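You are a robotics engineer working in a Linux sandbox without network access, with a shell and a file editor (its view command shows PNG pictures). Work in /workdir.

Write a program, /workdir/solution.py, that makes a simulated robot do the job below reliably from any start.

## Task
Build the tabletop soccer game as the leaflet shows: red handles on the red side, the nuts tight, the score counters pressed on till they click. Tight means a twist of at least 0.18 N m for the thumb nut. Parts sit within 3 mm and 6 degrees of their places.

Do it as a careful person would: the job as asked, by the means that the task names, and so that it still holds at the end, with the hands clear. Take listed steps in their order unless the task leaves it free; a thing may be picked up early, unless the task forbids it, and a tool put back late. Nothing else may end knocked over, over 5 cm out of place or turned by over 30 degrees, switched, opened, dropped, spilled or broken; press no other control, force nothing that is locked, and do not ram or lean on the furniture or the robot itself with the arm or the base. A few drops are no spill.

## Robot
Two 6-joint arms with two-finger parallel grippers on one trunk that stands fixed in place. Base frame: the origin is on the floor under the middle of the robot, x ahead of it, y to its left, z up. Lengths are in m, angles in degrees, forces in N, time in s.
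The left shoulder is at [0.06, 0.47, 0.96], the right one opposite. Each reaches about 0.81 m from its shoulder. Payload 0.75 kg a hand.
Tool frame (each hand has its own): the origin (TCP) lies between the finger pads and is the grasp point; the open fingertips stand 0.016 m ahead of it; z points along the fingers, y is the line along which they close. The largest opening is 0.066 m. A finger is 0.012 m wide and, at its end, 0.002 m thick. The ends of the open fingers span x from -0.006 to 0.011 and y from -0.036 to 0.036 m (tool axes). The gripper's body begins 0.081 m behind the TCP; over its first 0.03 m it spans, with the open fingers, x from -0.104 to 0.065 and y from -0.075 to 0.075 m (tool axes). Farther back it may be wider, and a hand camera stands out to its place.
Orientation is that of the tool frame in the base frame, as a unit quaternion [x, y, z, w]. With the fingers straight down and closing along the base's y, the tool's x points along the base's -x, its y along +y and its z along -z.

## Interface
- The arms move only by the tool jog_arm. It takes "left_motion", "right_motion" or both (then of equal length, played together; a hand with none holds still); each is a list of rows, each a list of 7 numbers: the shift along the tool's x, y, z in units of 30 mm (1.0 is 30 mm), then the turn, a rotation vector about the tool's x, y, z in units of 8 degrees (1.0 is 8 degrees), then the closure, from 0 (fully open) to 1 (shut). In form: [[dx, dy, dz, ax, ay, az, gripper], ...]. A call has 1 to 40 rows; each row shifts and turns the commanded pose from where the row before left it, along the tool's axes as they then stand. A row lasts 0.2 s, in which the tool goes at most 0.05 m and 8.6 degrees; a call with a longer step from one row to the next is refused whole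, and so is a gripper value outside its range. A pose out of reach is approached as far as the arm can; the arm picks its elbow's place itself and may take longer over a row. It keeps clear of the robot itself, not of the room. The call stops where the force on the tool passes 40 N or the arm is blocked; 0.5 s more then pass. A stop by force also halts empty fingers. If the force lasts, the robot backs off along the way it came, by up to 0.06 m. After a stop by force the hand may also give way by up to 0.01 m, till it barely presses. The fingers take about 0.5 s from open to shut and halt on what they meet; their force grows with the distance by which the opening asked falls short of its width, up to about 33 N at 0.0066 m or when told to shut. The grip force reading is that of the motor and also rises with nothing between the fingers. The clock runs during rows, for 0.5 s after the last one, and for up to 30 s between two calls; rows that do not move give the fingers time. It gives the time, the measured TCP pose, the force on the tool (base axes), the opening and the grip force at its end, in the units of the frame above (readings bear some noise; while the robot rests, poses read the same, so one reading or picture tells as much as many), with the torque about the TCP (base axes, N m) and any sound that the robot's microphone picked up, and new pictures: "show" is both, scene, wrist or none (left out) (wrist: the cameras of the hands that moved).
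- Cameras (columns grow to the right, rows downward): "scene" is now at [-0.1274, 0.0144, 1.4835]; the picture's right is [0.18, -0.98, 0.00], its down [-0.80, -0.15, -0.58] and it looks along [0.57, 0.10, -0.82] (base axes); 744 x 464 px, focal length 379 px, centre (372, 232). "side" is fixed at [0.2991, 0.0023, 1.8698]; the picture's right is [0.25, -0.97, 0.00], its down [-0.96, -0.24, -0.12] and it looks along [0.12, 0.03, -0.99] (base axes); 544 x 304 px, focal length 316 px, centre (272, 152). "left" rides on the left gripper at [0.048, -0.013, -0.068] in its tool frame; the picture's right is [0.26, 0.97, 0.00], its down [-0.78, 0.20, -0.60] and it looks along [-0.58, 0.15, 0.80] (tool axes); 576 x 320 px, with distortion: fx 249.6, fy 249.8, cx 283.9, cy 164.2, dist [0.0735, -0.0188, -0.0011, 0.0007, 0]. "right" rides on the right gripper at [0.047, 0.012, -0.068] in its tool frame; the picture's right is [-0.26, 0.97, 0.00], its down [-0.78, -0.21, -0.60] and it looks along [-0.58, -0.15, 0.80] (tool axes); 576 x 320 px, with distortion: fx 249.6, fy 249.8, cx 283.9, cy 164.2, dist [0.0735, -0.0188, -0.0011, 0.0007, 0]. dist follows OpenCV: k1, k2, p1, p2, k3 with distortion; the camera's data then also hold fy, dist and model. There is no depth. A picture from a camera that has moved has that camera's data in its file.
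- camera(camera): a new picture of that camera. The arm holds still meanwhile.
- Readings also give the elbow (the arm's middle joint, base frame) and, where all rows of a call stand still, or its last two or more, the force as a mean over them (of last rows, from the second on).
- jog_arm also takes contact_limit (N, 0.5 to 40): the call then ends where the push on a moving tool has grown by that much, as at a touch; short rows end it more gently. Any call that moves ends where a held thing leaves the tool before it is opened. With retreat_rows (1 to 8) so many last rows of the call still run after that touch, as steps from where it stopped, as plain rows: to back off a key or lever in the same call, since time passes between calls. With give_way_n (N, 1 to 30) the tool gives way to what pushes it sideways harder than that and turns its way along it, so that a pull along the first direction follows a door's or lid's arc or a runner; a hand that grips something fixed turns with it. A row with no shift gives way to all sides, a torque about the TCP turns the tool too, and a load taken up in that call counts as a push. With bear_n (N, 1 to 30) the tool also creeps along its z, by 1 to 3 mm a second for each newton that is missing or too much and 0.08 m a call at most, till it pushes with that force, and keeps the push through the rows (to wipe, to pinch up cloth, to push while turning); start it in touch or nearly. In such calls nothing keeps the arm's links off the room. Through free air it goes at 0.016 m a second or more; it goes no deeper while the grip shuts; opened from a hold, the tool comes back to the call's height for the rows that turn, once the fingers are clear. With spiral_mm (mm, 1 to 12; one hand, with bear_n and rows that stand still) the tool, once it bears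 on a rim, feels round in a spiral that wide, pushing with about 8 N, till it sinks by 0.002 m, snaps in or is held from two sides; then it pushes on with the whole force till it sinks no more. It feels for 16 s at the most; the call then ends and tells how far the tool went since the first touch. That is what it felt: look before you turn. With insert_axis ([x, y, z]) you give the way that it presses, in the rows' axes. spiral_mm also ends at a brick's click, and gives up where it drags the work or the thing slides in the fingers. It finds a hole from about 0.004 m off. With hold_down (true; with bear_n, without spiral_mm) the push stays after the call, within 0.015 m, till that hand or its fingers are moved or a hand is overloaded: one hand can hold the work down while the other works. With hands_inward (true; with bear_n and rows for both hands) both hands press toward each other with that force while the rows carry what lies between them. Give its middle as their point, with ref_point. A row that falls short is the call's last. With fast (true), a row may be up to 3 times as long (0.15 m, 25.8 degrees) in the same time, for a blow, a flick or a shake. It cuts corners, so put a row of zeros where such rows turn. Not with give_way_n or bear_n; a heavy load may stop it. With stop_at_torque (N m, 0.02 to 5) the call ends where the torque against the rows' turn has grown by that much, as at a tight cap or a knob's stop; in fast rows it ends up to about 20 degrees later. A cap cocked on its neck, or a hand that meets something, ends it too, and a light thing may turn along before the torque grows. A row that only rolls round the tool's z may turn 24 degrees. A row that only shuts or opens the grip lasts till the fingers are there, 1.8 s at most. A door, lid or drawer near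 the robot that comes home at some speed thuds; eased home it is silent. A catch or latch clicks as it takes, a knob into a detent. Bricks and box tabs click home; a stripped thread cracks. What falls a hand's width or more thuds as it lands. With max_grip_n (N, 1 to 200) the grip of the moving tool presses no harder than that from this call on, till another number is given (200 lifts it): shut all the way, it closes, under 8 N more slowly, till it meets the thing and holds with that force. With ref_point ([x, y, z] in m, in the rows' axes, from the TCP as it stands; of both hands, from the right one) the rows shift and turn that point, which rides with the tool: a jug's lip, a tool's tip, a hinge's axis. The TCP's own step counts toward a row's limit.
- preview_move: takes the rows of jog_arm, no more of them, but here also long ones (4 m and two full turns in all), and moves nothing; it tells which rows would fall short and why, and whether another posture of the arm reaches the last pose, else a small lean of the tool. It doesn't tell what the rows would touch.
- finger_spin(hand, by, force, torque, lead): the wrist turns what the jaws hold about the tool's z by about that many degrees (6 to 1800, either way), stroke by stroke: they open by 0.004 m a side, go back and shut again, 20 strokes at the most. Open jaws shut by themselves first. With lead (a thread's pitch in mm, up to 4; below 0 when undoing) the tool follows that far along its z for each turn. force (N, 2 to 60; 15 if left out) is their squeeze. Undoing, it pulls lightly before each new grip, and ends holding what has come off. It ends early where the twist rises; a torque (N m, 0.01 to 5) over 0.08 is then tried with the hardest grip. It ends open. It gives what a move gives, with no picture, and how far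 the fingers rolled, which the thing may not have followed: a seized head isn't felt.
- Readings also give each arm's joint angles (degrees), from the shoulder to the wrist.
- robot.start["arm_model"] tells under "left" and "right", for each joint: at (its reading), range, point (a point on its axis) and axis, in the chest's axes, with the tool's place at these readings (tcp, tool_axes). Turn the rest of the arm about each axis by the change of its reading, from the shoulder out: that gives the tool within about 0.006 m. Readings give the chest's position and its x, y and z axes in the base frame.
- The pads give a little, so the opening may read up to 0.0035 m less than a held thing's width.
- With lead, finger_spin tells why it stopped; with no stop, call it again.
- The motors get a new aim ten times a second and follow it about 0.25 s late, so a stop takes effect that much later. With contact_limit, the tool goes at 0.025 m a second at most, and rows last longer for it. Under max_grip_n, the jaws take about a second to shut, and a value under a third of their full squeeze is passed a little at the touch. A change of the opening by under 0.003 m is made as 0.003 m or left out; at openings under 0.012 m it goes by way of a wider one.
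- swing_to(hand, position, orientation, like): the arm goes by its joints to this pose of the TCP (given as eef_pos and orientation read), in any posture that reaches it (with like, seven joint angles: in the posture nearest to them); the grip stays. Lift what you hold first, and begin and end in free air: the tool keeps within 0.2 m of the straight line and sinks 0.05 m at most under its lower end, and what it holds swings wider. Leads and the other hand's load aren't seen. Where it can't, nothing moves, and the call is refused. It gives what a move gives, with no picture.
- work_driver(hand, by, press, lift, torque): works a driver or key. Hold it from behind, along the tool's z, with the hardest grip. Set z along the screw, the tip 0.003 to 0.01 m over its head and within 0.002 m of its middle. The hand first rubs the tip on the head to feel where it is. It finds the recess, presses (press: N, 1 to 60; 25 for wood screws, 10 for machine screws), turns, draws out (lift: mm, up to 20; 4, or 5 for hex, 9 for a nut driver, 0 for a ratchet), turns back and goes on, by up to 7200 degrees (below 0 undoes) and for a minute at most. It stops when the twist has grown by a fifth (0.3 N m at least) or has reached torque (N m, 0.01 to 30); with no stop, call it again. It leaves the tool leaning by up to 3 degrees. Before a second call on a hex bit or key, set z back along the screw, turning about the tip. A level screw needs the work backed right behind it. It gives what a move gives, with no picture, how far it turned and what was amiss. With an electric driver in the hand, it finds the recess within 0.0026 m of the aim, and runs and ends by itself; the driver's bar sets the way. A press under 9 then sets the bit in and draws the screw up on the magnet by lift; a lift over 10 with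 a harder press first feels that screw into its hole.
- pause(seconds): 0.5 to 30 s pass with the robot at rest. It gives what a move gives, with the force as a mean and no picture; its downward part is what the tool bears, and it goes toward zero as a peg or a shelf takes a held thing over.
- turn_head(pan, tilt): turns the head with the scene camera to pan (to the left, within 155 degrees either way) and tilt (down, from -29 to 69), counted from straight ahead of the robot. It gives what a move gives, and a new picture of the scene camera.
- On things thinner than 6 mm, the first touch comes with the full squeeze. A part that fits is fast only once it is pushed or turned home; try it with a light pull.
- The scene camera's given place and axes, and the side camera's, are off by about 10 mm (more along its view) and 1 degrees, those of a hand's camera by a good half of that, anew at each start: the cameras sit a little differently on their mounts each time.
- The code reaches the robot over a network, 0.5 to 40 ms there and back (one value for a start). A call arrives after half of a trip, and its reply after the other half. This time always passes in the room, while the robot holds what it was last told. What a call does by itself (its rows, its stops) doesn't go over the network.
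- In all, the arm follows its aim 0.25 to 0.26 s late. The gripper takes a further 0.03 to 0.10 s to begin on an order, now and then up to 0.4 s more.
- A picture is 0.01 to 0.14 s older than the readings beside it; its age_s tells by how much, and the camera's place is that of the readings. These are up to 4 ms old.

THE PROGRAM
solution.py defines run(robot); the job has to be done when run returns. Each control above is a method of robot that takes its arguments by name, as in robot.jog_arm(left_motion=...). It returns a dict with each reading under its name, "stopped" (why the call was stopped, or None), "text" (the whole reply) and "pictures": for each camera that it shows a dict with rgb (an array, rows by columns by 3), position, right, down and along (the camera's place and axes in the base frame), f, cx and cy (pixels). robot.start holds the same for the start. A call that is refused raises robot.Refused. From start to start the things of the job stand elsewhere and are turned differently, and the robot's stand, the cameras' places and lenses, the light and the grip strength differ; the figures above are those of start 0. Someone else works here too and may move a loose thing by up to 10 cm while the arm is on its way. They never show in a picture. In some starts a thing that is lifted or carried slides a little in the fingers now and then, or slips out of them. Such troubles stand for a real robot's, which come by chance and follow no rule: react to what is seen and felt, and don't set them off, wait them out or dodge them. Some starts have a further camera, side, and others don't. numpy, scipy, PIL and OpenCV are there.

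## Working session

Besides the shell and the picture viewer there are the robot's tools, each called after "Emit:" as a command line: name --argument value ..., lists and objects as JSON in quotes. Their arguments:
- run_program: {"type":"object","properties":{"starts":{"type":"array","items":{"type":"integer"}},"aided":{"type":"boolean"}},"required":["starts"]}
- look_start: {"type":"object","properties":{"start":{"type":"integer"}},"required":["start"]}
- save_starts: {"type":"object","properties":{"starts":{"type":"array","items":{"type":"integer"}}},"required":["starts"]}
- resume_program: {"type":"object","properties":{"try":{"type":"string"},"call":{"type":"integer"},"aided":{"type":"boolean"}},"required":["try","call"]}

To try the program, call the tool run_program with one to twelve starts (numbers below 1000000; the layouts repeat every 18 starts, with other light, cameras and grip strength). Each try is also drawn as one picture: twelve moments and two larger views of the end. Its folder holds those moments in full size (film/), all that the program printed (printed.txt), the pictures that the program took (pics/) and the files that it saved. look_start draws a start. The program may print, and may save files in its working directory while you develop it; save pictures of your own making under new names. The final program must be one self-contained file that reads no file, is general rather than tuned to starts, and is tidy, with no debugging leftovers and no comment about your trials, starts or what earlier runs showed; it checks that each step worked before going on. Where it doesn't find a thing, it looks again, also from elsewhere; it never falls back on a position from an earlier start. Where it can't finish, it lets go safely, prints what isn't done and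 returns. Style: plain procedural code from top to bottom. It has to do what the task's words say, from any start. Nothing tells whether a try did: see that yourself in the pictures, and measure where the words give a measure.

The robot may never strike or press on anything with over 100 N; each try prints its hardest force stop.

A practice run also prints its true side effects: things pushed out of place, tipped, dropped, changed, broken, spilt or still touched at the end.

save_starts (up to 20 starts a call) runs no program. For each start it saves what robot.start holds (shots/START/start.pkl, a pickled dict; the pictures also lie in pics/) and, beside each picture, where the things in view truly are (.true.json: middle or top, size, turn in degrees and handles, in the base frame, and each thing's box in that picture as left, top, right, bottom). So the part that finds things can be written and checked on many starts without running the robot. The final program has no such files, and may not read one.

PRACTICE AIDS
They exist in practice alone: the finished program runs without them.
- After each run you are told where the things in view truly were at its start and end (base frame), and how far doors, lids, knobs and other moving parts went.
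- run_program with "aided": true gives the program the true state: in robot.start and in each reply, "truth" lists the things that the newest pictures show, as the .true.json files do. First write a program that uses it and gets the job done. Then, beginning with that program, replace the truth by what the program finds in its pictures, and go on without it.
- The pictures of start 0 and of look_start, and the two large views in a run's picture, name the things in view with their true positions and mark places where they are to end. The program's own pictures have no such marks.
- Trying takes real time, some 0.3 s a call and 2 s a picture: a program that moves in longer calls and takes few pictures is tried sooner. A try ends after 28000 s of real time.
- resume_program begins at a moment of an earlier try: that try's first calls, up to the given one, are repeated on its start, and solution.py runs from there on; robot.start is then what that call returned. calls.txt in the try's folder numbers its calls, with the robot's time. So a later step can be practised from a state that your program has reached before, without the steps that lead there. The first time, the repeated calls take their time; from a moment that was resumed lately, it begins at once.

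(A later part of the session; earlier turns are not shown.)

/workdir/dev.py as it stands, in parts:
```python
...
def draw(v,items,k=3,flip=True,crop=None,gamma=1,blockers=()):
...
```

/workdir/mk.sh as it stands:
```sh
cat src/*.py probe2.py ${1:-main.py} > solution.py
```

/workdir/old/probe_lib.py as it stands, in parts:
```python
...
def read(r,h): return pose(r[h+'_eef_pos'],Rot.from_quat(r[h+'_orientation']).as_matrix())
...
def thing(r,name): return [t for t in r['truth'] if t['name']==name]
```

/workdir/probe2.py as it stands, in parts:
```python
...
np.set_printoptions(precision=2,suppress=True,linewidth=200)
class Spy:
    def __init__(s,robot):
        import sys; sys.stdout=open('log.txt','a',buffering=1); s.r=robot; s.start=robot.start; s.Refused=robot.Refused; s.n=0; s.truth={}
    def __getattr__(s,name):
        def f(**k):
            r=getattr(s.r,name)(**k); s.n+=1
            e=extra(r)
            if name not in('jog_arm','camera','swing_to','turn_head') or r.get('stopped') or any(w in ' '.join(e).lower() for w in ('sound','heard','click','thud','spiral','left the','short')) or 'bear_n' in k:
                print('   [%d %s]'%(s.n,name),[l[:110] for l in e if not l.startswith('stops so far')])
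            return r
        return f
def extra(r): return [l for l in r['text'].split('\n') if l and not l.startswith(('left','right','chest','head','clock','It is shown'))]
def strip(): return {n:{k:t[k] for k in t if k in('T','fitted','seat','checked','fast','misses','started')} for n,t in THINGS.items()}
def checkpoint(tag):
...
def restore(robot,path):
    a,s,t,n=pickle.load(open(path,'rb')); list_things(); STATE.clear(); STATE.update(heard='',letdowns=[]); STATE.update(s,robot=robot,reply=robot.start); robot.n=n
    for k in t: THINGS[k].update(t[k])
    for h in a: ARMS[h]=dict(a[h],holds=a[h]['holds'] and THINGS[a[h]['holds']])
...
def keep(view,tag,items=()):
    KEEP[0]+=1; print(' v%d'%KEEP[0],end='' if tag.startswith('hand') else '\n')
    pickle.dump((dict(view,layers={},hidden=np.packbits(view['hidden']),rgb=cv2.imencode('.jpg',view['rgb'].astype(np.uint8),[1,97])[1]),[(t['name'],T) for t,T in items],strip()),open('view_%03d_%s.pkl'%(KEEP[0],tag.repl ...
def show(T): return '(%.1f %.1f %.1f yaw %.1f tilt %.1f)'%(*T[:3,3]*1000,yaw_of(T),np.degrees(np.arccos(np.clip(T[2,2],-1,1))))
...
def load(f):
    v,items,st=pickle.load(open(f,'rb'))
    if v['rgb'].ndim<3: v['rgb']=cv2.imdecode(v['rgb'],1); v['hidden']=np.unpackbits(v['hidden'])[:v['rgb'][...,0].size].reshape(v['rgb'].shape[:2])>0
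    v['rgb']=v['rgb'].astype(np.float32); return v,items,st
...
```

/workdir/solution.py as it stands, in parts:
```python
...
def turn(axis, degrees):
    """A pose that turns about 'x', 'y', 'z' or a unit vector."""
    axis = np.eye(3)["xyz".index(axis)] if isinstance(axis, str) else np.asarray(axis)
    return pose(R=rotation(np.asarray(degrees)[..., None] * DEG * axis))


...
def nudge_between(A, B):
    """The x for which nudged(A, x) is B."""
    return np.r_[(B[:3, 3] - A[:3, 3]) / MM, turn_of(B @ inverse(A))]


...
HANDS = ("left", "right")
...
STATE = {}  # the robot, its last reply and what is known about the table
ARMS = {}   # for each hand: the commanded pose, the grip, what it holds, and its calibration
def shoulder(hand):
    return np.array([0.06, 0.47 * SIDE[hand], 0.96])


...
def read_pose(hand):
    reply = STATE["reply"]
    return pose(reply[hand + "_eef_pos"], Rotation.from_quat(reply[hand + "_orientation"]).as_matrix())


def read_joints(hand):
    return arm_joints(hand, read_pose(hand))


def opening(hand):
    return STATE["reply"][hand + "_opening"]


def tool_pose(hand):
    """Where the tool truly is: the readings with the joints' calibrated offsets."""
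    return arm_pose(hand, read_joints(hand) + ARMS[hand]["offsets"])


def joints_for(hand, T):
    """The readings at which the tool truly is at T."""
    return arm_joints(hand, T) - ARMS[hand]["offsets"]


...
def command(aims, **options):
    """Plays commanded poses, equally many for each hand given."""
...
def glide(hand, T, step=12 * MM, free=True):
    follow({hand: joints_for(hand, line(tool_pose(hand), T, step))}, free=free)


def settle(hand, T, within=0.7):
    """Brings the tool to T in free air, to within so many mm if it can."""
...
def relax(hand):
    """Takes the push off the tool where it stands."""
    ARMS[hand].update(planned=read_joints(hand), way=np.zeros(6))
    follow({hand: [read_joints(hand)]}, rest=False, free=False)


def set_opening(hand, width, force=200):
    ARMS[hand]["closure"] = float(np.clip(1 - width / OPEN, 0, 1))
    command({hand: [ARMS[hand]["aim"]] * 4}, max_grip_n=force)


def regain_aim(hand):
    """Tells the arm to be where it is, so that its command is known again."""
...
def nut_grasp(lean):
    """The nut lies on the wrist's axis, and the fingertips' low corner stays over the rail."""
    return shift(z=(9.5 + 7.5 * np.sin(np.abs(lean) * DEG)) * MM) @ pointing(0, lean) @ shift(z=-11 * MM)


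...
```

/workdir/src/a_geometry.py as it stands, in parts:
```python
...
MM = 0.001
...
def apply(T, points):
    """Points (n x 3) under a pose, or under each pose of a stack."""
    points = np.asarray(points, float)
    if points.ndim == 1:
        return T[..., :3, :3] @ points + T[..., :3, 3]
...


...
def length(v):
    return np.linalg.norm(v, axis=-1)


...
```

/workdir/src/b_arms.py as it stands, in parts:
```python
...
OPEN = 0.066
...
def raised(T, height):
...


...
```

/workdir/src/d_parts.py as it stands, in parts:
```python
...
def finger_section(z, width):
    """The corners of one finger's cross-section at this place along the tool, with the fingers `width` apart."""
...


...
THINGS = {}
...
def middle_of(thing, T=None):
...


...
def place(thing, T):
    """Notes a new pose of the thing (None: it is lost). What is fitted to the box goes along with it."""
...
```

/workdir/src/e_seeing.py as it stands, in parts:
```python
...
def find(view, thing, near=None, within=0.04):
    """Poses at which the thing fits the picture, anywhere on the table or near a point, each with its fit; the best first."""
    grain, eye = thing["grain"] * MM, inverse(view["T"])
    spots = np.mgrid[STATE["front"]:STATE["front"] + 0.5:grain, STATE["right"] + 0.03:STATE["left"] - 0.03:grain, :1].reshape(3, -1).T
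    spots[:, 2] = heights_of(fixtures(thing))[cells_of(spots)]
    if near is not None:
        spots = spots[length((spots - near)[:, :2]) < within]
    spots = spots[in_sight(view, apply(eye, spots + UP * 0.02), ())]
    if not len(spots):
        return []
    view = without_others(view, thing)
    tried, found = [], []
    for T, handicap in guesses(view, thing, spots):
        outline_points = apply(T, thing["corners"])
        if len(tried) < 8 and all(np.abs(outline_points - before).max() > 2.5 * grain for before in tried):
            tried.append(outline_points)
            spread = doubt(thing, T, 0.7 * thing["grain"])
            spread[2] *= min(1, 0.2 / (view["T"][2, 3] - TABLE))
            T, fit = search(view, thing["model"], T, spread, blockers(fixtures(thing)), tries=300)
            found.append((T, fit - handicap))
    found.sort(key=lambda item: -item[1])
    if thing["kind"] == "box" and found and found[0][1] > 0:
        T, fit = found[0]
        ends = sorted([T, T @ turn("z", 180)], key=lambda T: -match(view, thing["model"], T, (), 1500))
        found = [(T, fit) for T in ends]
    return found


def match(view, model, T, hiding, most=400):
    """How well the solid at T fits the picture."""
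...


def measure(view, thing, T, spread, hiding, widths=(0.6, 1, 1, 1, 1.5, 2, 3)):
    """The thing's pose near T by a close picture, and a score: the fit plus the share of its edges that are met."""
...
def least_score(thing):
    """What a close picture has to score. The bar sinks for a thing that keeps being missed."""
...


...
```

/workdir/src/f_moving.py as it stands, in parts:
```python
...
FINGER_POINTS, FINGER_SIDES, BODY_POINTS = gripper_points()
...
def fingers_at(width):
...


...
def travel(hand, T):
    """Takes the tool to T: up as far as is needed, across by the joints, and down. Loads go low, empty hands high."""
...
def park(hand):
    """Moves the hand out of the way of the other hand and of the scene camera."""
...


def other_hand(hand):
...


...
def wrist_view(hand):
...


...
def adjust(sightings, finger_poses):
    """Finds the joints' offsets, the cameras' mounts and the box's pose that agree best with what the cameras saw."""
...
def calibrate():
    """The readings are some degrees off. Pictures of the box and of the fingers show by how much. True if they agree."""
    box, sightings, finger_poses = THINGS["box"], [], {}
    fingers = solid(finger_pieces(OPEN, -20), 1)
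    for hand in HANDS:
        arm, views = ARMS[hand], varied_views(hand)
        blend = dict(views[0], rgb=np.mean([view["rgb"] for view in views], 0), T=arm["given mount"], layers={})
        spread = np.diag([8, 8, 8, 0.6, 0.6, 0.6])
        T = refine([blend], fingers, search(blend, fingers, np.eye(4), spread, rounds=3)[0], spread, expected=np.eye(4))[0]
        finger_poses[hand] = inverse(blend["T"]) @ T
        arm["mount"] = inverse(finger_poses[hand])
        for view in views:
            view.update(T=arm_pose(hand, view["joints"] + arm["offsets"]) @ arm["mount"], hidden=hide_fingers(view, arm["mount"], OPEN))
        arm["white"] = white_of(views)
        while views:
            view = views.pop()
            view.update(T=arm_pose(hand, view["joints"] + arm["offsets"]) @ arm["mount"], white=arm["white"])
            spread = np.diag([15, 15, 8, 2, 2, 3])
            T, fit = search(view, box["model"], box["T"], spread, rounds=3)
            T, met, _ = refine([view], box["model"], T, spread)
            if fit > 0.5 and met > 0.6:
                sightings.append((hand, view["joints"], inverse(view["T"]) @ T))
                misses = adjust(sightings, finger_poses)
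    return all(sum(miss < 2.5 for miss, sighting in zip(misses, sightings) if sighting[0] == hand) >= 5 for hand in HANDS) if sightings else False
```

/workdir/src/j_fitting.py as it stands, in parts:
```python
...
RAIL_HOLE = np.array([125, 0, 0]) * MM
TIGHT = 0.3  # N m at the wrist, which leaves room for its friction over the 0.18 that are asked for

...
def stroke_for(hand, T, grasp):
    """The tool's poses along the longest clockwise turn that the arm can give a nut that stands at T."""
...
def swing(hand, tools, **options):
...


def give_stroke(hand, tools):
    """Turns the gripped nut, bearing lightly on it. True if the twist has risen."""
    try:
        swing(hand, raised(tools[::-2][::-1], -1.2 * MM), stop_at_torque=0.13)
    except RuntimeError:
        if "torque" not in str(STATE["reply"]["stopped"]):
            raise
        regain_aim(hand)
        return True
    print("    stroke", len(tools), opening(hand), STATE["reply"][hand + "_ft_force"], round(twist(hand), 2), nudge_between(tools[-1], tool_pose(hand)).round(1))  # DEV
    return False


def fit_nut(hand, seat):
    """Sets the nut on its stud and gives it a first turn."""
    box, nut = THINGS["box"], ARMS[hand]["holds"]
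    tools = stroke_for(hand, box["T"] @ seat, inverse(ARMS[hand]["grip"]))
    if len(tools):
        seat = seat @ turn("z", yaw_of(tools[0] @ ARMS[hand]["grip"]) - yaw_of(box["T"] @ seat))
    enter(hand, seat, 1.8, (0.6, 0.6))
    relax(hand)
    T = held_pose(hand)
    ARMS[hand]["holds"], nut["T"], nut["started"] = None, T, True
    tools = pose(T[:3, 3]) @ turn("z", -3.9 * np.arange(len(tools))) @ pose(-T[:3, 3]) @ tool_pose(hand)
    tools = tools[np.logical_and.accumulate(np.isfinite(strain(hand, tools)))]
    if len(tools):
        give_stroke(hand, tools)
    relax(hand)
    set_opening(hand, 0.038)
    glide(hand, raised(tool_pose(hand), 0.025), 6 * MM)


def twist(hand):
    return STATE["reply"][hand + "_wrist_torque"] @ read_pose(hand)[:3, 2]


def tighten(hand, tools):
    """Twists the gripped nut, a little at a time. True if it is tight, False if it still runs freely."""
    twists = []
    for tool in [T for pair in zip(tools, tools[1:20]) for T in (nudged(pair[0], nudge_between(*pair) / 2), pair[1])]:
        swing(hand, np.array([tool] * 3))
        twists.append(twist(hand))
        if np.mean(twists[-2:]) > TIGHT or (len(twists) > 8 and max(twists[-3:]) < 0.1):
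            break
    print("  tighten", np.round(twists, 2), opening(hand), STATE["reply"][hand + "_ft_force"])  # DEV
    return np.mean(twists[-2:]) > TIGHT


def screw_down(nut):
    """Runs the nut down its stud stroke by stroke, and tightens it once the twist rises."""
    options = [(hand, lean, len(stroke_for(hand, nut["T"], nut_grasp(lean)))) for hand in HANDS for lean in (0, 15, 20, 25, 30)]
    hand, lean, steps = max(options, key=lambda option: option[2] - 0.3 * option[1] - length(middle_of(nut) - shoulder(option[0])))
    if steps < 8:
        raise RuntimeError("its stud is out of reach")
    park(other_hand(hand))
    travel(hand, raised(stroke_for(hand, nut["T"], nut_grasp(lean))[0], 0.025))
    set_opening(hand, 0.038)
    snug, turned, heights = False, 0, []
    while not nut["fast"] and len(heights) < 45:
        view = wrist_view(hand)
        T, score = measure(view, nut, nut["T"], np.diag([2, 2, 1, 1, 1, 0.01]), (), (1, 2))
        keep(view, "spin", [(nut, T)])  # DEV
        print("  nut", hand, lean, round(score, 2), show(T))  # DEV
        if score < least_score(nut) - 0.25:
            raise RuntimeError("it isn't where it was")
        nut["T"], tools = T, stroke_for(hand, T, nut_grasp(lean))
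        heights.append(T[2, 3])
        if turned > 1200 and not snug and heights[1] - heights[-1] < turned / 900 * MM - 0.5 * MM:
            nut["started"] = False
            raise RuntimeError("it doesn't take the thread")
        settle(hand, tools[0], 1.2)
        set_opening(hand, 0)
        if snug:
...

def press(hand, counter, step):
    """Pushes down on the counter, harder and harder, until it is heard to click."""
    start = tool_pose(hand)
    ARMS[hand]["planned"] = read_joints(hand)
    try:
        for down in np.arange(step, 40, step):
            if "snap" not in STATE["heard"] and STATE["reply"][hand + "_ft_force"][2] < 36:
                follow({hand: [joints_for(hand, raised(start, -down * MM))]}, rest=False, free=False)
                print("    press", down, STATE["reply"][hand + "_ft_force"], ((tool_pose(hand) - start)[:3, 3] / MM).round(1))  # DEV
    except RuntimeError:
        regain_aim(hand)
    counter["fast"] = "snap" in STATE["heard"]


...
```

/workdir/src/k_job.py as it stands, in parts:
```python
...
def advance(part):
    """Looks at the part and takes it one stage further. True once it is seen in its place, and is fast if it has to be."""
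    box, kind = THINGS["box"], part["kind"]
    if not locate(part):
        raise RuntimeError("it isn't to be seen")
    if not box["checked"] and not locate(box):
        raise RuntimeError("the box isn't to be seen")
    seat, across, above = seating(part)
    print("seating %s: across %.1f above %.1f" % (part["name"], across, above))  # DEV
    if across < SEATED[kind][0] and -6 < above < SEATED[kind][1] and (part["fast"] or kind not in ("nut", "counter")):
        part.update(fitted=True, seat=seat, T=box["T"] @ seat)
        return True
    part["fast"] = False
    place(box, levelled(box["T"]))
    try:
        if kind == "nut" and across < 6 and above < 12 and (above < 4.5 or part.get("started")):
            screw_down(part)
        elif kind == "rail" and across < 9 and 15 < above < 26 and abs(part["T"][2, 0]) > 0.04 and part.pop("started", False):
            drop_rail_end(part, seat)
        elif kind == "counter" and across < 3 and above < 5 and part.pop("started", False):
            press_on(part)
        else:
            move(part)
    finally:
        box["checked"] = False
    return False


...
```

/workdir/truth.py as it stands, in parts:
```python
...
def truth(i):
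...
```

View /workdir/v/v.png

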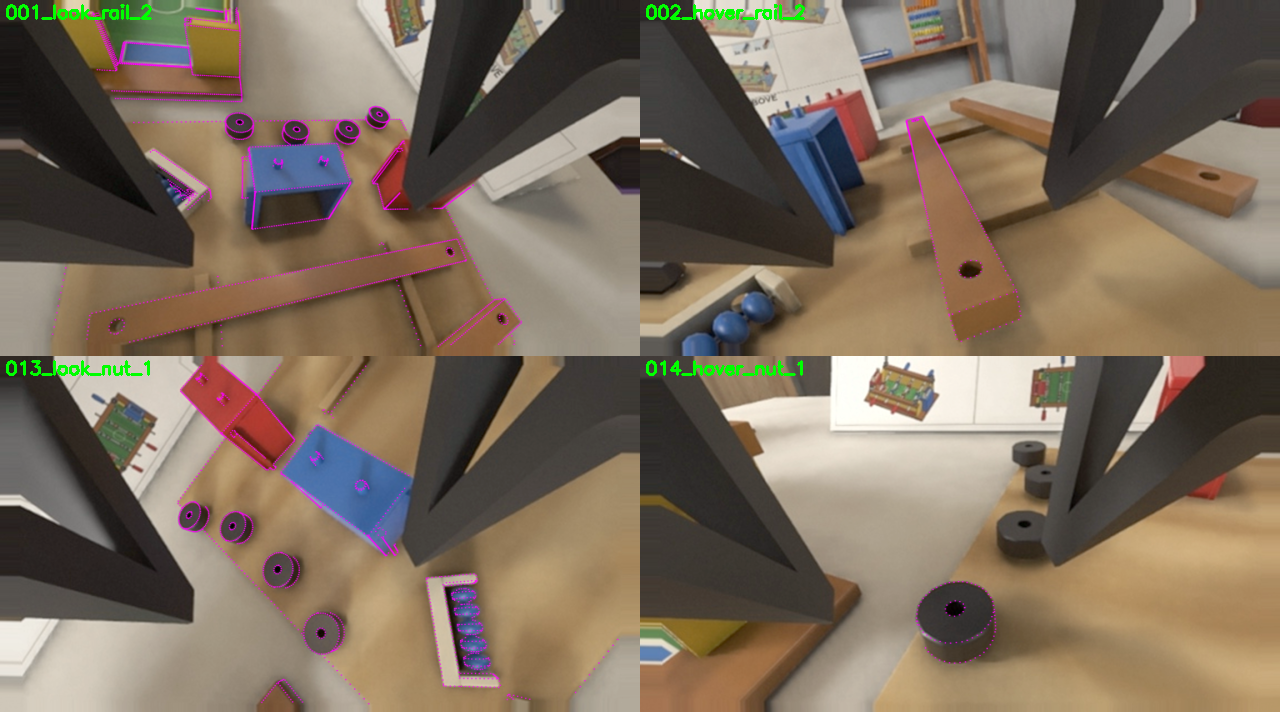

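```bash
cd /workdir && python -c "
import cv2,numpy as np
a=[cv2.imread('runs/036_start9/film/%s.png'%n) for n in ('04_394s','05_609s','11_2377s')]
print(a[0].shape)
cv2.imwrite('v/a.png',np.hstack([cv2.resize(i[120:320,380:600],None,fx=2,fy=2) for i in a]))
"; W=640 C=2 python vv.py 036 15 16 21 22; grep -n "" runs/036_start9/calls.txt | sed -n 172,200p | cut -c1-150
```

```text
(400, 640, 3)
172:172 485.6 s jog_arm
173:173 487.0 s jog_arm
174:174 487.8 s jog_arm
175:175 493.1 s jog_arm
176:176 498.1 s jog_arm
177:177 499.6 s jog_arm
178:178 500.4 s jog_arm
179:179 503.7 s jog_arm
180:180 508.4 s jog_arm
181:181 509.2 s jog_arm
182:182 511.9 s jog_arm
183:183 513.7 s jog_arm
184:184 515.6 s jog_arm
185:185 517.2 s jog_arm
186:186 519.5 s jog_arm
187:187 523.1 s jog_arm
188:188 523.9 s jog_arm
189:189 527.5 s jog_arm
190:190 528.3 s jog_arm
191:191 531.6 s jog_arm
192:192 533.1 s jog_arm
193:193 534.7 s jog_arm
194:194 536.2 s jog_arm
195:195 537.0 s jog_arm
196:196 537.7 s jog_arm
197:197 538.5 s jog_arm
198:198 539.2 s jog_arm
199:199 540.0 s jog_arm
200:200 540.7 s jog_arm
```

View /workdir/v/a.png

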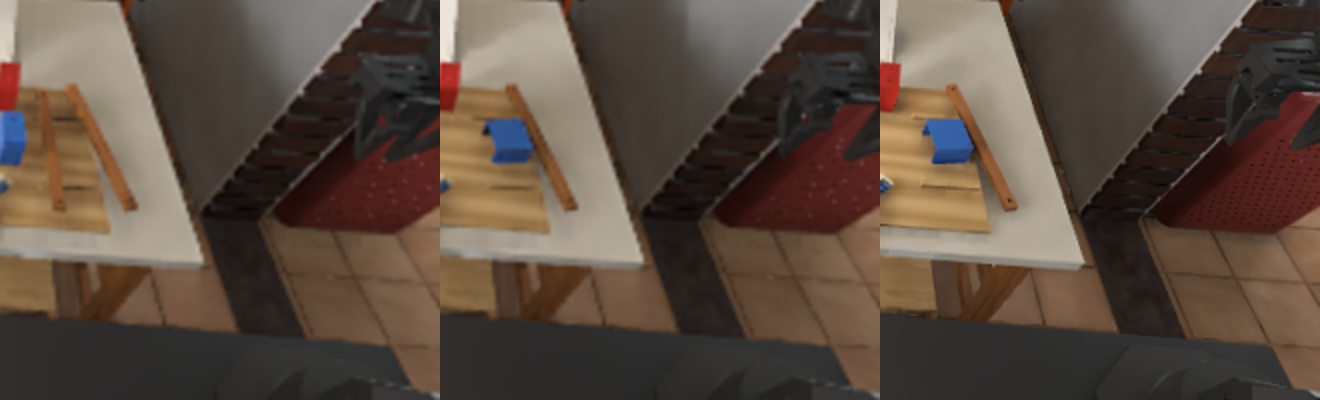

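View /workdir/v/v.png

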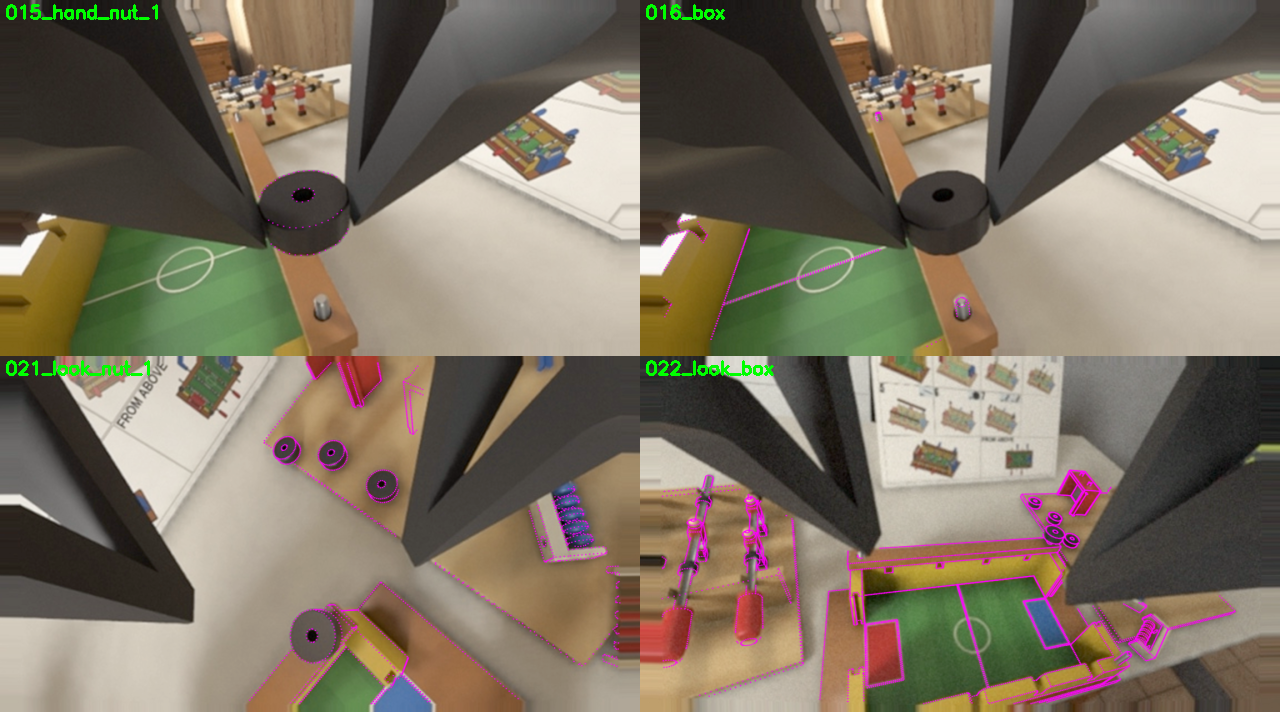

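```bash
cd /workdir && cat dev.py | head -40; cat > t.py <<'E'
from dev import *
class R: start={}; 
restore(R(),'runs/036_start9/ck_rail_2.pkl')
v13,_,st=load(glob.glob('runs/036_start9/view_013*')[0]); v14,it,st=load(glob.glob('runs/036_start9/view_014*')[0]); v15,_,_=load(glob.glob('runs/036_start9/view_015*')[0])
for k in st: THINGS[k].update(st[k])
g=THINGS['blue goal']; print(show(g['T']))
im=draw(v14,[(g['model'],g['T'])],2,gamma=.75); cv2.imwrite('v/a.png',im[...,::-1] if 0 else im)
gp=apply(g['T'],g['model']['p'])
def near(T,w):
    pts=apply(T,np.vstack([BODY_POINTS,fingers_at(w)])); d=length(pts[:,None]-gp); i=d.min(1).argmin()
    return round(d.min()*1000,1),(np.vstack([BODY_POINTS,fingers_at(w)])[i]*1000).round()
for v in(v13,v14,v15): print(show(v['tool']),near(v['tool'],OPEN),v['joints'])
for dz in (0,5,10,15,20,25): print(dz,near(raised(v14['tool'],-dz*MM),0.047),near(raised(v14['tool'],-dz*MM),OPEN))
for z in (16,1,-14,-33,-58,-70): print(z,finger_section(z,0))
E
python t.py
```

```text
import glob,pickle,sys,time,os
from util import up,grid
for _f in sorted(glob.glob('/workdir/src/*.py')): exec(compile(open(_f).read(),_f,'exec'))
exec(open('/workdir/probe2.py').read())
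if 'TABLE' not in globals(): TABLE=.74
def loadrun(run):
    L=pickle.load(open(glob.glob(f'/workdir/runs/{run:03d}_*/log.pkl')[0],'rb'))
    return L,lambda i:view_of(L[i][4]['pictures'][L[i][1]])
def draw(v,items,k=3,flip=True,crop=None,gamma=1,blockers=()):
    im=cv2.resize((255*(v['rgb'][:,:,::-1]/255)**gamma).astype(np.uint8),None,fx=k,fy=k,interpolation=cv2.INTER_CUBIC)
    eye=inverse(v['T']); allp=[]
    for m,T in items:
        p,n,_,_=outline(v,m,eye@T,[(a,eye@b) for a,b in blockers],4000)
        if not len(p): continue
        uv=project(v,apply(eye@T,p)); allp.append(uv)
        for p in (uv+.5)*k-.5: cv2.circle(im,tuple(int(x*16) for x in p),10,(255,0,255),-1,cv2.LINE_AA,4)
    if crop=='auto':
        uv=np.vstack(allp); a=np.maximum(uv.min(0)-15,0).astype(int); b=(uv.max(0)+15).astype(int)
        im=im[int(a[1]*k):int(b[1]*k),int(a[0]*k):int(b[0]*k)]; crop=None
    if flip: im=im[::-1,::-1].copy()
    if crop: im=im[int(crop[1]*k):int(crop[3]*k),int(crop[0]*k):int(crop[2]*k)].copy()
    return im.copy()
def fitto(im,w,h):
    s=min(w/im.shape[1],h/im.shape[0]); return cv2.resize(im,None,fx=s,fy=s,interpolation=cv2.INTER_AREA if s<1 else cv2.INTER_CUBIC)
def readpose(r,h): return pose(r[h+'_eef_pos'],Rotation.from_quat(r[h+'_orientation']).as_matrix())
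def jointsof(r,h): return np.array(r[h+'_joint angles'])[[0,1,3,4,5,6]]*([1]*6 if h=='right' else [-1,1,1,-1,1,-1])
def wedge(w,s,back=-55):
    k=(16-back)/36
    return np.array([[-5,0,16],[5,0,16],[-5,1.53,16],[5,1.53,16]]+[[x,y,back] for x in (-5-12.4*k,5+7.5*k) for y in (3.45*k,1.53+15.77*k)])*[1,s,1]+[0,s*w*500,0]
def hidefingers(v,G,w,grow=5):
    m=np.zeros(v['hidden'].shape,np.uint8)
    for s in (1,-1):
        cv2.fillConvexPoly(m,cv2.convexHull(project(v,apply(inverse(G),wedge(w,s)*MM)).round().astype(np.int32)),1)
    v['hidden']=v['hidden']|(cv2.dilate(m,np.ones((grow,grow)))>0)
def world(i):
    s,t=pickle.load(open('/workdir/cache/w%d.pkl'%i,'rb')); list_things(); STATE.clear(); STATE.update(s)
    for n in t: THINGS[n]['T']=t[n]
    a=pickle.load(open('/workdir/runs/012_start0/ck_cal.pkl','rb'))[0]
    for h in HANDS: ARMS[h]=a[h]
def topview(k=1):
(522.8 -151.1 748.7 yaw -90.0 tilt 0.4)
(479.3 -136.9 885.8 yaw 152.9 tilt 149.7) (np.float64(49.8), array([ -2., -34.,  16.])) [29.   31.36 83.84 31.79 52.17 43.17]
(484.1 -84.0 796.1 yaw -142.9 tilt 161.5) (np.float64(10.8), array([ 18., -56., -33.])) [42.82 43.67 76.55 -3.37 39.73  7.73]
(487.5 6.3 895.6 yaw -99.5 tilt 160.5) (np.float64(138.3), array([ 65., -30., -60.])) [ 44.59  57.38  30.44  10.43  74.76 -36.31]
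0 (np.float64(16.4), array([ 18., -47., -33.])) (np.float64(10.8), array([ 18., -56., -33.]))
5 (np.float64(14.4), array([ 18., -47., -33.])) (np.float64(7.3), array([ 18., -56., -33.]))
10 (np.float64(11.0), array([ 20., -52., -45.])) (np.float64(6.5), array([ 18., -56., -33.]))
15 (np.float64(7.3), array([ 20., -52., -45.])) (np.float64(4.6), array([ 20., -61., -45.]))
20 (np.float64(5.9), array([ 20., -52., -45.])) (np.float64(1.8), array([ 20., -61., -45.]))
25 (np.float64(5.8), array([ 23., -57., -58.])) (np.float64(1.8), array([ 20., -61., -45.]))
16 [[-2.5  0.  16. ]
 [-2.5  1.5 16. ]
 [ 7.5  0.  16. ]
 [ 7.5  1.5 16. ]]
1 [[-7.67  1.44  1.  ]
 [-7.67  8.08  1.  ]
 [10.62  1.44  1.  ]
 [10.62  8.08  1.  ]]
-14 [[-12.83   2.88 -14.  ]
 [-12.83  14.67 -14.  ]
 [ 13.75   2.88 -14.  ]
 [ 13.75  14.67 -14.  ]]
-33 [[-19.38   4.7  -33.  ]
 [-19.38  23.01 -33.  ]
 [ 17.71   4.7  -33.  ]
 [ 17.71  23.01 -33.  ]]
-58 [[-27.99   7.09 -58.  ]
 [-27.99  33.98 -58.  ]
 [ 22.92   7.09 -58.  ]
 [ 22.92  33.98 -58.  ]]
-70 [[-32.12   8.24 -70.  ]
 [-32.12  39.24 -70.  ]
 [ 25.42   8.24 -70.  ]
 [ 25.42  39.24 -70.  ]]
```

View /workdir/v/a.png

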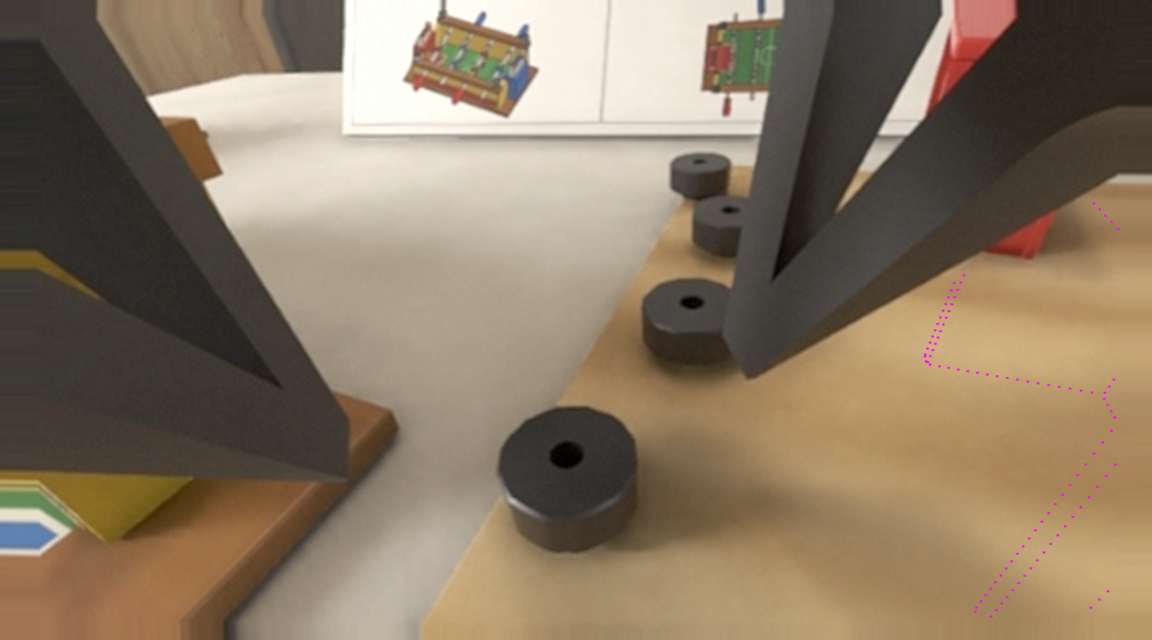

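```bash
cd /workdir && grep -E "TRUE|tighten|stroke|torque grew" runs/036_start9/log.txt | sed "s/('soccer ga', \[[^]]*\], \([-0-9.]*\), [-0-9.]*)/box \1/; s/stopped in \(row [0-9]*\).*/\1 TORQUE/" | tr -s ' ' | cut -c1-130 > /tmp/a.txt; sed -n 30,62p /tmp/a.txt; echo ...; tail -28 /tmp/a.txt
```

```text
 TRUE [box -91.0, ('thumb nut', [0.497, 0.011, 0.829], -58.0, 0)] j6 -75.1
 stroke 33 0.0254 [-8.2, 4.6, 1.3] 0.03 [-1.2 -0.1 -2.1 -0. -0.3 -0.6]
 TRUE [box -91.0, ('thumb nut', [0.497, 0.012, 0.829], 177.0, 0)] j6 -78.1
 stroke 33 0.0254 [-16.2, 9.9, 0.8] 0.09 [-2.9 0.7 -5.4 0.3 -0. -0.8]
 TRUE [box -91.0, ('thumb nut', [0.497, 0.014, 0.828], 54.0, 0)] j6 -78.2
 stroke 33 0.0257 [-15.1, 10.2, 1.3] 0.1 [-5.2 -1.4 -2.2 0.3 0.2 -0.8]
 TRUE [box -91.0, ('thumb nut', [0.495, 0.015, 0.828], -70.0, 0)] j6 -78.0
 stroke 34 0.0257 [-15.2, 10.1, 3.2] 0.06 [-3.3 -2. -1.2 0.2 -0.3 -0.7]
 TRUE [box -91.0, ('thumb nut', [0.494, 0.015, 0.828], 161.0, 0)] j6 -78.5
 [373 jog_arm] ['row 17 TORQUE
 TRUE [box -91.0, ('thumb nut', [0.494, 0.016, 0.827], 39.0, 0)] j6 -79.2
 tighten [-0.22 -0.28 -0.25 -0.19 -0.21 -0.18 -0.23 -0.14 -0.16] 0.0257 [6.9, -11.7, 0.1]
 TRUE [box -91.0, ('thumb nut', [0.494, 0.015, 0.827], 35.0, 0)] j6 -78.9
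 stroke 34 0.0254 [-15.7, 9.4, 0.4] -0.15 [-5.4 -0.7 -3.7 0.6 0.5 0.6]
 TRUE [box -93.0, ('thumb nut', [0.492, 0.019, 0.827], -38.0, 0)] j6 -79.3
 stroke 35 0.0254 [-15.6, 8.1, -0.2] -0.18 [-3.3 -0.4 0.8 0.3 0.2 0.3]
 TRUE [box -93.0, ('thumb nut', [0.491, 0.019, 0.827], -38.0, 0)] j6 -82.3
 stroke 35 0.0257 [-15.7, 9.8, 0.2] -0.1 [-4.7 -1. -1.8 0.7 0.4 0.1]
 TRUE [box -96.0, ('thumb nut', [0.491, 0.023, 0.827], -42.0, 0)] j6 -82.4
 [431 jog_arm] ['row 2 TORQUE
 TRUE [box -96.0, ('thumb nut', [0.493, 0.023, 0.827], -41.0, 0)] j6 -82.9
 tighten [-0.13 -0.24 -0.21 -0.18 -0.12 -0.1 -0.13 -0.13 -0.11] 0.0254 [9.0, -12.3, -1.4]
 TRUE [box -96.0, ('thumb nut', [0.491, 0.023, 0.827], -44.0, 0)] j6 -82.3
 [459 jog_arm] ['row 3 TORQUE
 TRUE [box -96.0, ('thumb nut', [0.492, 0.023, 0.827], -43.0, 0)] j6 -82.5
 tighten [-0.14 -0.26 -0.2 -0.21 -0.16 -0.16 -0.07 -0.09 -0.2 ] 0.0254 [7.7, -11.1, -1.4]
 TRUE [box -96.0, ('thumb nut', [0.492, 0.023, 0.827], -43.0, 0)] j6 -82.7
 stroke 36 0.0254 [-16.6, 8.6, 2.2] -0.08 [-4.5 -2.4 -1.1 0.4 0.4 0.2]
 TRUE [box -96.0, ('thumb nut', [0.49, 0.023, 0.827], -44.0, 0)] j6 -82.7
 [495 jog_arm] ['row 2 TORQUE
 TRUE [box -96.0, ('thumb nut', [0.493, 0.023, 0.827], -44.0, 0)] j6 -83.3
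 tighten [-0.3 -0.32 -0.27 -0.23 -0.14 -0.14 -0.05 -0.09 -0.13] 0.0254 [7.9, -12.2, 0.1]
 TRUE [box -96.0, ('thumb nut', [0.492, 0.023, 0.827], -44.0, 0)] j6 -82.8
...
 TRUE [box -96.0, ('thumb nut', [0.371, 0.0, 0.764], -73.0, 2)] j6 5.6
 TRUE [box -96.0, ('thumb nut', [0.371, 0.007, 0.747], -73.0, 0)] j6 -122.9
 TRUE [box -96.0, ('thumb nut', [0.485, 0.309, 0.879], -8.0, 4)] j6 -154.0
 TRUE [box -96.0, ('thumb nut', [0.487, 0.306, 0.86], -8.0, 2)] j6 -153.8
 TRUE [box -96.0, ('thumb nut', [0.483, 0.309, 0.837], -8.0, 2)] j6 -153.0
 TRUE [box -96.0, ('thumb nut', [0.484, 0.308, 0.833], -7.0, 0)] j6 -154.1
 stroke 80 0.0254 [7.3, -2.8, 0.2] -0.08 [ 0.2 -0.6 -1.2 0.1 0. 0.9]
 TRUE [box -96.0, ('thumb nut', [0.484, 0.308, 0.833], 49.0, 0)] j6 -154.3
 stroke 80 0.0257 [-0.9, 0.9, 7.8] -0.05 [ 0.4 -0.8 -2.1 -0.2 0.1 0.3]
 TRUE [box -96.0, ('thumb nut', [0.485, 0.308, 0.832], 102.0, 0)] j6 -154.1
 stroke 80 0.0257 [-2.3, -0.9, 4.8] -0.01 [-0.8 -0.7 -1.8 -0.1 0.2 0.1]
 TRUE [box -96.0, ('thumb nut', [0.485, 0.308, 0.831], 154.0, 0)] j6 -153.7
 stroke 80 0.0254 [-0.2, -0.7, 6.1] -0.09 [ 0.4 -0.9 -0.6 -0.3 -0.3 0.4]
 TRUE [box -96.0, ('thumb nut', [0.484, 0.309, 0.83], -155.0, 0)] j6 -153.8
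 stroke 80 0.0254 [-4.1, 0.7, 7.7] -0.03 [-0.9 -0.4 -1.4 -0.1 0.2 0.1]
 TRUE [box -95.0, ('thumb nut', [0.484, 0.309, 0.829], -101.0, 0)] j6 -153.7
 stroke 80 0.0257 [-6.8, 1.9, 3.3] -0.03 [ 1.1 -0.8 -1.2 -0.2 -0. 0.3]
 TRUE [box -96.0, ('thumb nut', [0.485, 0.309, 0.828], -48.0, 0)] j6 -153.1
 stroke 80 0.0257 [-0.2, -0.9, 3.3] -0.09 [ 0.3 -0. -2.1 -0.1 -0. 0.5]
 TRUE [box -96.0, ('thumb nut', [0.485, 0.309, 0.827], 4.0, 0)] j6 -153.7
 [1241 jog_arm] ['row 6 TORQUE
 TRUE [box -96.0, ('thumb nut', [0.486, 0.309, 0.827], -22.0, 0)] j6 -153.8
 tighten [-0.32 -0.31 -0.27 -0.25 -0.27 -0.28 -0.19 -0.2 -0.11] 0.0254 [1.2, -0.3, 1.0]
 TRUE [box -96.0, ('thumb nut', [0.487, 0.309, 0.827], -23.0, 0)] j6 -153.9
 [1266 jog_arm] ['row 3 TORQUE
 TRUE [box -96.0, ('thumb nut', [0.487, 0.309, 0.827], -26.0, 0)] j6 -153.5
 tighten [-0.41 -0.39 -0.37 -0.32 -0.35 -0.29 -0.24 -0.3 -0.2 ] 0.0257 [-2.3, 0.2, -0.3]
 TRUE [box -96.0, ('thumb nut', [0.488, 0.309, 0.827], -28.0, 0)] j6 -153.6
```

```bash
cd /workdir && sed -n '/^def list_things/,$p' src/d_parts.py
```

```text
def list_things():
    THINGS.clear()
    level = np.eye(4)
    add_thing("box", "box", box_solid(), "green", (0, 0, 10), 12, [level])
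    add_thing("board", "tray", board_solid(), "tan", (0, 0, 8), 14, [level])
    add_thing("rack", "tray", rack_solid(), "tan", (0, -110, 8), 14, [level])
    for colour in ("red", "blue"):
        model = goal_solid(colour)
        add_thing(colour + " goal", "goal", model, colour, (19, 0, 61), 6,
                  resting(model, [level, turn("y", 90), turn("y", -90), turn("x", 86), turn("x", -86)]))
    for role, players in (("striker", (-30, 30)), ("keeper", (0,))):
        for colour in ("red", "blue"):
            model = rod_solid(colour, players)
            add_thing("%s %s rod" % (colour, role), "rod", model, colour, (0, -130, 0), 6,
                      [shift(z=50 * MM)] + resting(model, [turn("x", 14), turn("y", 90), turn("y", -90)]))
    for number in (1, 2):
        model = rail_solid()
        add_thing("rail %d" % number, "rail", model, "brown", (0, 0, 6), 6, resting(model, [level, turn("x", 90)]))
    for colour in ("red", "blue"):
        model = counter_solid(colour)
        add_thing(colour + " counter", "counter", model, colour, (0, 0, 20), 4, resting(model, [level, turn("y", 90), turn("y", 180)]))
    for number in (1, 2, 3, 4):
        model = nut_solid()
        add_thing("nut %d" % number, "nut", model, "black", (0, 0, 9), 4, resting(model, [turn("y", a) for a in (0, 22, 42, 90, 180)]))


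def middle_of(thing, T=None):
    return apply(thing["T"] if T is None else T, thing["middle"])


def levelled(T):
    return shift(*T[:2, 3], TABLE) @ turn("z", yaw_of(T))


def others(*but):
    """The things whose places on the table are known."""
    return [thing for thing in THINGS.values() if thing["T"] is not None and not any(thing is b for b in but)]


def is_fixture(thing):
    return thing["fitted"] or thing["kind"] in ("box", "tray")


def fixtures(*but):
    return [thing for thing in others(*but) if is_fixture(thing)]


def loose(*but):
    return [thing for thing in others(*but) if not is_fixture(thing)]


def place(thing, T):
    """Notes a new pose of the thing (None: it is lost). What is fitted to the box goes along with it."""
    thing["T"] = T
    if thing["kind"] == "box":
        for part in THINGS.values():
            if part["fitted"]:
                part["T"] = None if T is None else T @ part["seat"]


def blockers(things):
    return [(thing["model"], thing["T"]) for thing in things]


def doubt(thing, T, mm):
    """A spread for the thing's pose (a matrix): shifts, and turns about its own axes, that move it by about `mm`."""
    radii = np.array([length(np.delete(thing["corners"] - thing["middle"], k, 1)).max() for k in range(3)])
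    spread = np.eye(6) * mm
    most = dict(nut=(20, 20, 0.1), rail=(4, 20, 20)).get(thing["kind"], 20)
    spread[3:, 3:] = T[:3, :3] * np.minimum(mm * MM / radii / DEG, most)
    return spread


# ---------------------------------------------------------------- a map of heights over the table

CELL = 2 * MM
MAP_CORNER, MAP_SIZE = np.array([0.1, -0.8]), (400, 850)


def cells_of(points):
    index = np.rint((points[..., :2] - MAP_CORNER) / CELL).astype(int)
    return index[..., 0].clip(0, MAP_SIZE[0] - 1), index[..., 1].clip(0, MAP_SIZE[1] - 1)


def heights_of(things):
    heights = np.full(MAP_SIZE, TABLE, np.float32)
    for thing in things:
        if thing.get("mapped") is not thing["T"]:
            i, j = cells_of(apply(thing["T"], thing["corners"]))
            patch = np.s_[i.min():i.max() + 1, j.min():j.max() + 1]
            spots = MAP_CORNER + CELL * np.moveaxis(np.mgrid[patch], 0, -1)
            above = np.r_[middle_of(thing)[:2], TABLE + 20]
            rays = np.c_[(spots.reshape(-1, 2) - above[:2]) / 20, -np.ones(spots[..., 0].size)]
            depth = cast(thing["model"], shift(*-above) @ thing["T"], rays)[0]
            thing.update(mapped=thing["T"], patch=patch, top=(above[2] - depth).reshape(spots.shape[:2]))
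        heights[thing["patch"]] = np.maximum(heights[thing["patch"]], thing["top"])
    return heights


def widened(heights, mm):
    size = 2 * round(mm * MM / CELL) + 1
    return cv2.dilate(heights, cv2.getStructuringElement(cv2.MORPH_ELLIPSE, (size, size)))
```

```bash
cd /workdir && python - <<'E'
import re
def sub(f,a,b,n=1):
    s=open(f).read(); assert s.count(a)>=1,(f,a); open(f,'w').write(s.replace(a,b) if n==0 else s.replace(a,b,n))
sub('src/d_parts.py','''    if thing["kind"] == "box":
        for part in THINGS.values():''','''    if thing["kind"] == "box":
        if T is not None:
            STATE["blue end"] = T[:3, 0]
        for part in THINGS.values():''')
sub('src/e_seeing.py','''        ends = sorted([T, T @ turn("z", 180)], key=lambda T: -match(view, thing["model"], T, (), 1500))
        found = [(T, fit) for T in ends]
''','''        ends = [T, T @ turn("z", 180)]
        found = [(max(ends, key=lambda T: T[:3, 0] @ STATE["blue end"] if "blue end" in STATE else match(view, thing["model"], T, (), 1500)), fit)]
''')
sub('src/f_moving.py','''    box, sightings, finger_poses = THINGS["box"], [], {}
''','''    box, sightings, finger_poses, right_way_round = THINGS["box"], [], {}, 0
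''')
sub('src/f_moving.py','''                misses = adjust(sightings, finger_poses)
''','''                misses = adjust(sightings, finger_poses)
                right_way_round += match(view, box["model"], T, (), 1500) - match(view, box["model"], T @ turn("z", 180), (), 1500)
    print("way round", right_way_round)  # DEV
    place(box, box["T"] @ turn("z", 180 * (right_way_round < 0)))
''')
s=open('src/j_fitting.py').read()
a=s.index('def give_stroke'); b=s.index('def fit_nut')
s=s[:a]+'''def give_stroke(hand, tools):
    """Turns the gripped nut, bearing lightly on it, until the twist rises."""
    try:
        swing(hand, raised(tools[::-2][::-1], -1.2 * MM), stop_at_torque=0.13)
    except RuntimeError:
        if "torque" not in str(STATE["reply"]["stopped"]):
            raise
        regain_aim(hand)
    print("    stroke", len(tools), opening(hand), STATE["reply"][hand + "_ft_force"], round(twist(hand), 2), nudge_between(tools[-1], tool_pose(hand)).round(1))  # DEV


'''+s[b:]
a=s.index('def twist(hand)'); b=s.index('def press(hand')
s=s[:a]+'''def twist(hand):
    """The clockwise torque that the wrist gives about the upright, less its own friction."""
    axis = read_pose(hand)[:3, 2]
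    return (STATE["reply"][hand + "_wrist_torque"] @ axis + WRIST_FRICTION) * axis[2]


def try_twist(hand):
    """Rolls the wrist a little at a time, while the gripped nut resists. Gives the greatest twist that it bears."""
    aim, twists = ARMS[hand]["aim"], []
    for angle in np.arange(1.5, 12.1, 1.5):
        command({hand: [aim @ turn("z", angle)] * 3})
        twists.append(twist(hand))
        if len(twists) > 2 and max(twists[-2:]) < TIGHT / 2:
            break
    print("  twist", np.round(twists, 2), opening(hand), STATE["reply"][hand + "_ft_force"])  # DEV
    return np.convolve(twists, [0.5, 0.5], "valid").max()


def screw_down(nut, seat):
    """Runs the nut down its stud stroke by stroke, until it has twice borne more twist than is asked for."""
    options = [(hand, lean, len(stroke_for(hand, nut["T"], nut_grasp(lean)))) for hand in HANDS for lean in (0, 15, 20, 25, 30)]
    hand, lean, steps = max(options, key=lambda option: option[2] - 0.3 * option[1] - length(middle_of(nut) - shoulder(option[0])))
    if steps < 8:
        raise RuntimeError("its stud is out of reach")
    park(other_hand(hand))
    travel(hand, raised(stroke_for(hand, nut["T"], nut_grasp(lean))[0], 0.025))
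    set_opening(hand, 0.038)
    turned, heights, twists = 0, [], []
    while not nut["fast"] and len(heights) < 45 and len(twists) < 6:
        view = wrist_view(hand)
        T, score = measure(view, nut, nut["T"], np.diag([2, 2, 1, 1, 1, 0.01]), (), (1, 2))
        keep(view, "spin", [(nut, T)])  # DEV
        print("  nut", hand, lean, round(score, 2), show(T))  # DEV
        if score < least_score(nut) - 0.25:
            raise RuntimeError("it isn't where it was")
        nut["T"], tools = T, stroke_for(hand, T, nut_grasp(lean))
        heights.append((T - THINGS["box"]["T"] @ seat)[2, 3] / MM)
        if turned > 1200 and heights[-1] > max(2.5, heights[1] - turned / 900 + 0.5):
            nut["started"] = False
            raise RuntimeError("it doesn't take the thread")
        settle(hand, tools[0], 1.2)
        set_opening(hand, 0)
        borne = try_twist(hand) if heights[-1] < 3 else 0
        if borne > 0.8 * TIGHT:
            twists.append(borne)
            nut["fast"] = sum(borne > 1.1 * TIGHT for borne in twists) > 1
        else:
            give_stroke(hand, tools[1:])
            turned, twists = turned + 3.9 * len(tools), []
        relax(hand)
        set_opening(hand, 0.038)
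        reached = length(joints_for(hand, tools) - read_joints(hand)).argmin()
        if not nut["fast"]:
            swing(hand, tools[:reached + 1:4][::-1])
    glide(hand, raised(tool_pose(hand), 0.025), 6 * MM)


'''+s[b:]
s=s.replace('TIGHT = 0.3  # N m at the wrist, which leaves room for its friction over the 0.18 that are asked for','TIGHT, WRIST_FRICTION = 0.18, 0.04  # N m')
open('src/j_fitting.py','w').write(s)
sub('src/k_job.py','screw_down(part)','screw_down(part, seat)')
sub('probe2.py','''            e=extra(r)
''','''            e=extra(r)
            for t in r.get('truth',[]):
                c=np.array(t.get('centre',t.get('top',[0,0,0]))); L=s.truth.setdefault(t['name'],[])
                held=any(a['holds'] and length(c-np.array(r[h+'_eef_pos']))<0.16 and t['name'].split()[-1][:3] in a['holds']['name'] for h,a in ARMS.items())
                if L and not held and min(length(c-p) for p in L)>0.004: print('   TRUE',s.n,t['name'],c,t.get('yaw'),t.get('tilt'),'moved %.0f'%(1000*min(length(c-p) for p in L)))
                if not held and (not L or min(length(c-p) for p in L)>0.004): L.append(c)
''')
E
python -c "
import json,glob
print(json.load(open(glob.glob('shots/0/pics/*scene.true.json')[0])))" | cut -c1-900; sh mk.sh m_0.py; python -c "import solution"; grep -n "axis\[2\]" solution.py
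```

```text
{'time_s': 0.0, 'things': [{'name': 'soccer game box', 'centre': [0.532, 0.03, 0.784], 'size': [0.334, 0.174, 0.089], 'yaw': 1.0, 'tilt': 0, 'foot_top_z': [0.74, 0.829], 'box': [361, 143, 447, 258]}, {'name': 'red keeper rod', 'centre': [0.502, 0.374, 0.787], 'size': [0.021, 0.265, 0.062], 'yaw': -88.0, 'tilt': 11, 'foot_top_z': [0.755, 0.82], 'box': [249, 138, 286, 217]}, {'name': 'blue striker rod', 'centre': [0.499, 0.48, 0.787], 'size': [0.021, 0.265, 0.062], 'yaw': -88.0, 'tilt': 0, 'foot_top_z': [0.756, 0.818], 'box': [203, 133, 247, 211]}, {'name': 'red striker rod', 'centre': [0.503, 0.318, 0.787], 'size': [0.021, 0.265, 0.062], 'yaw': -88.0, 'tilt': 0, 'foot_top_z': [0.756, 0.818], 'box': [271, 152, 301, 220]}, {'name': 'blue keeper rod', 'centre': [0.501, 0.425, 0.787], 'size': [0.021, 0.265, 0.062], 'yaw': -88.0, 'tilt': 11, 'foot_top_z': [0.755, 0.82], 'box': [225, 135, 266, 
1889:    return (STATE["reply"][hand + "_wrist_torque"] @ axis + WRIST_FRICTION) * axis[2]
```

```bash
cd /workdir && python - <<'E'
s=open('probe2.py').read()
s=s.replace("            e=extra(r)\n","            e=extra(r)\n            if r.get('clock',0)>CAP[0]: raise TimeoutError('dev cap')\n")
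s=s.replace("class Spy:","CAP=[3800]\nclass Spy:")
open('probe2.py','w').write(s)
E
sh mk.sh m_0.py; python -c "import solution"; cp -r src old/src_037; free -m
```

```text
               total        used        free      shared  buff/cache   available
Mem:            3984         399        3477          13         333        3585
Swap:              0           0           0
```

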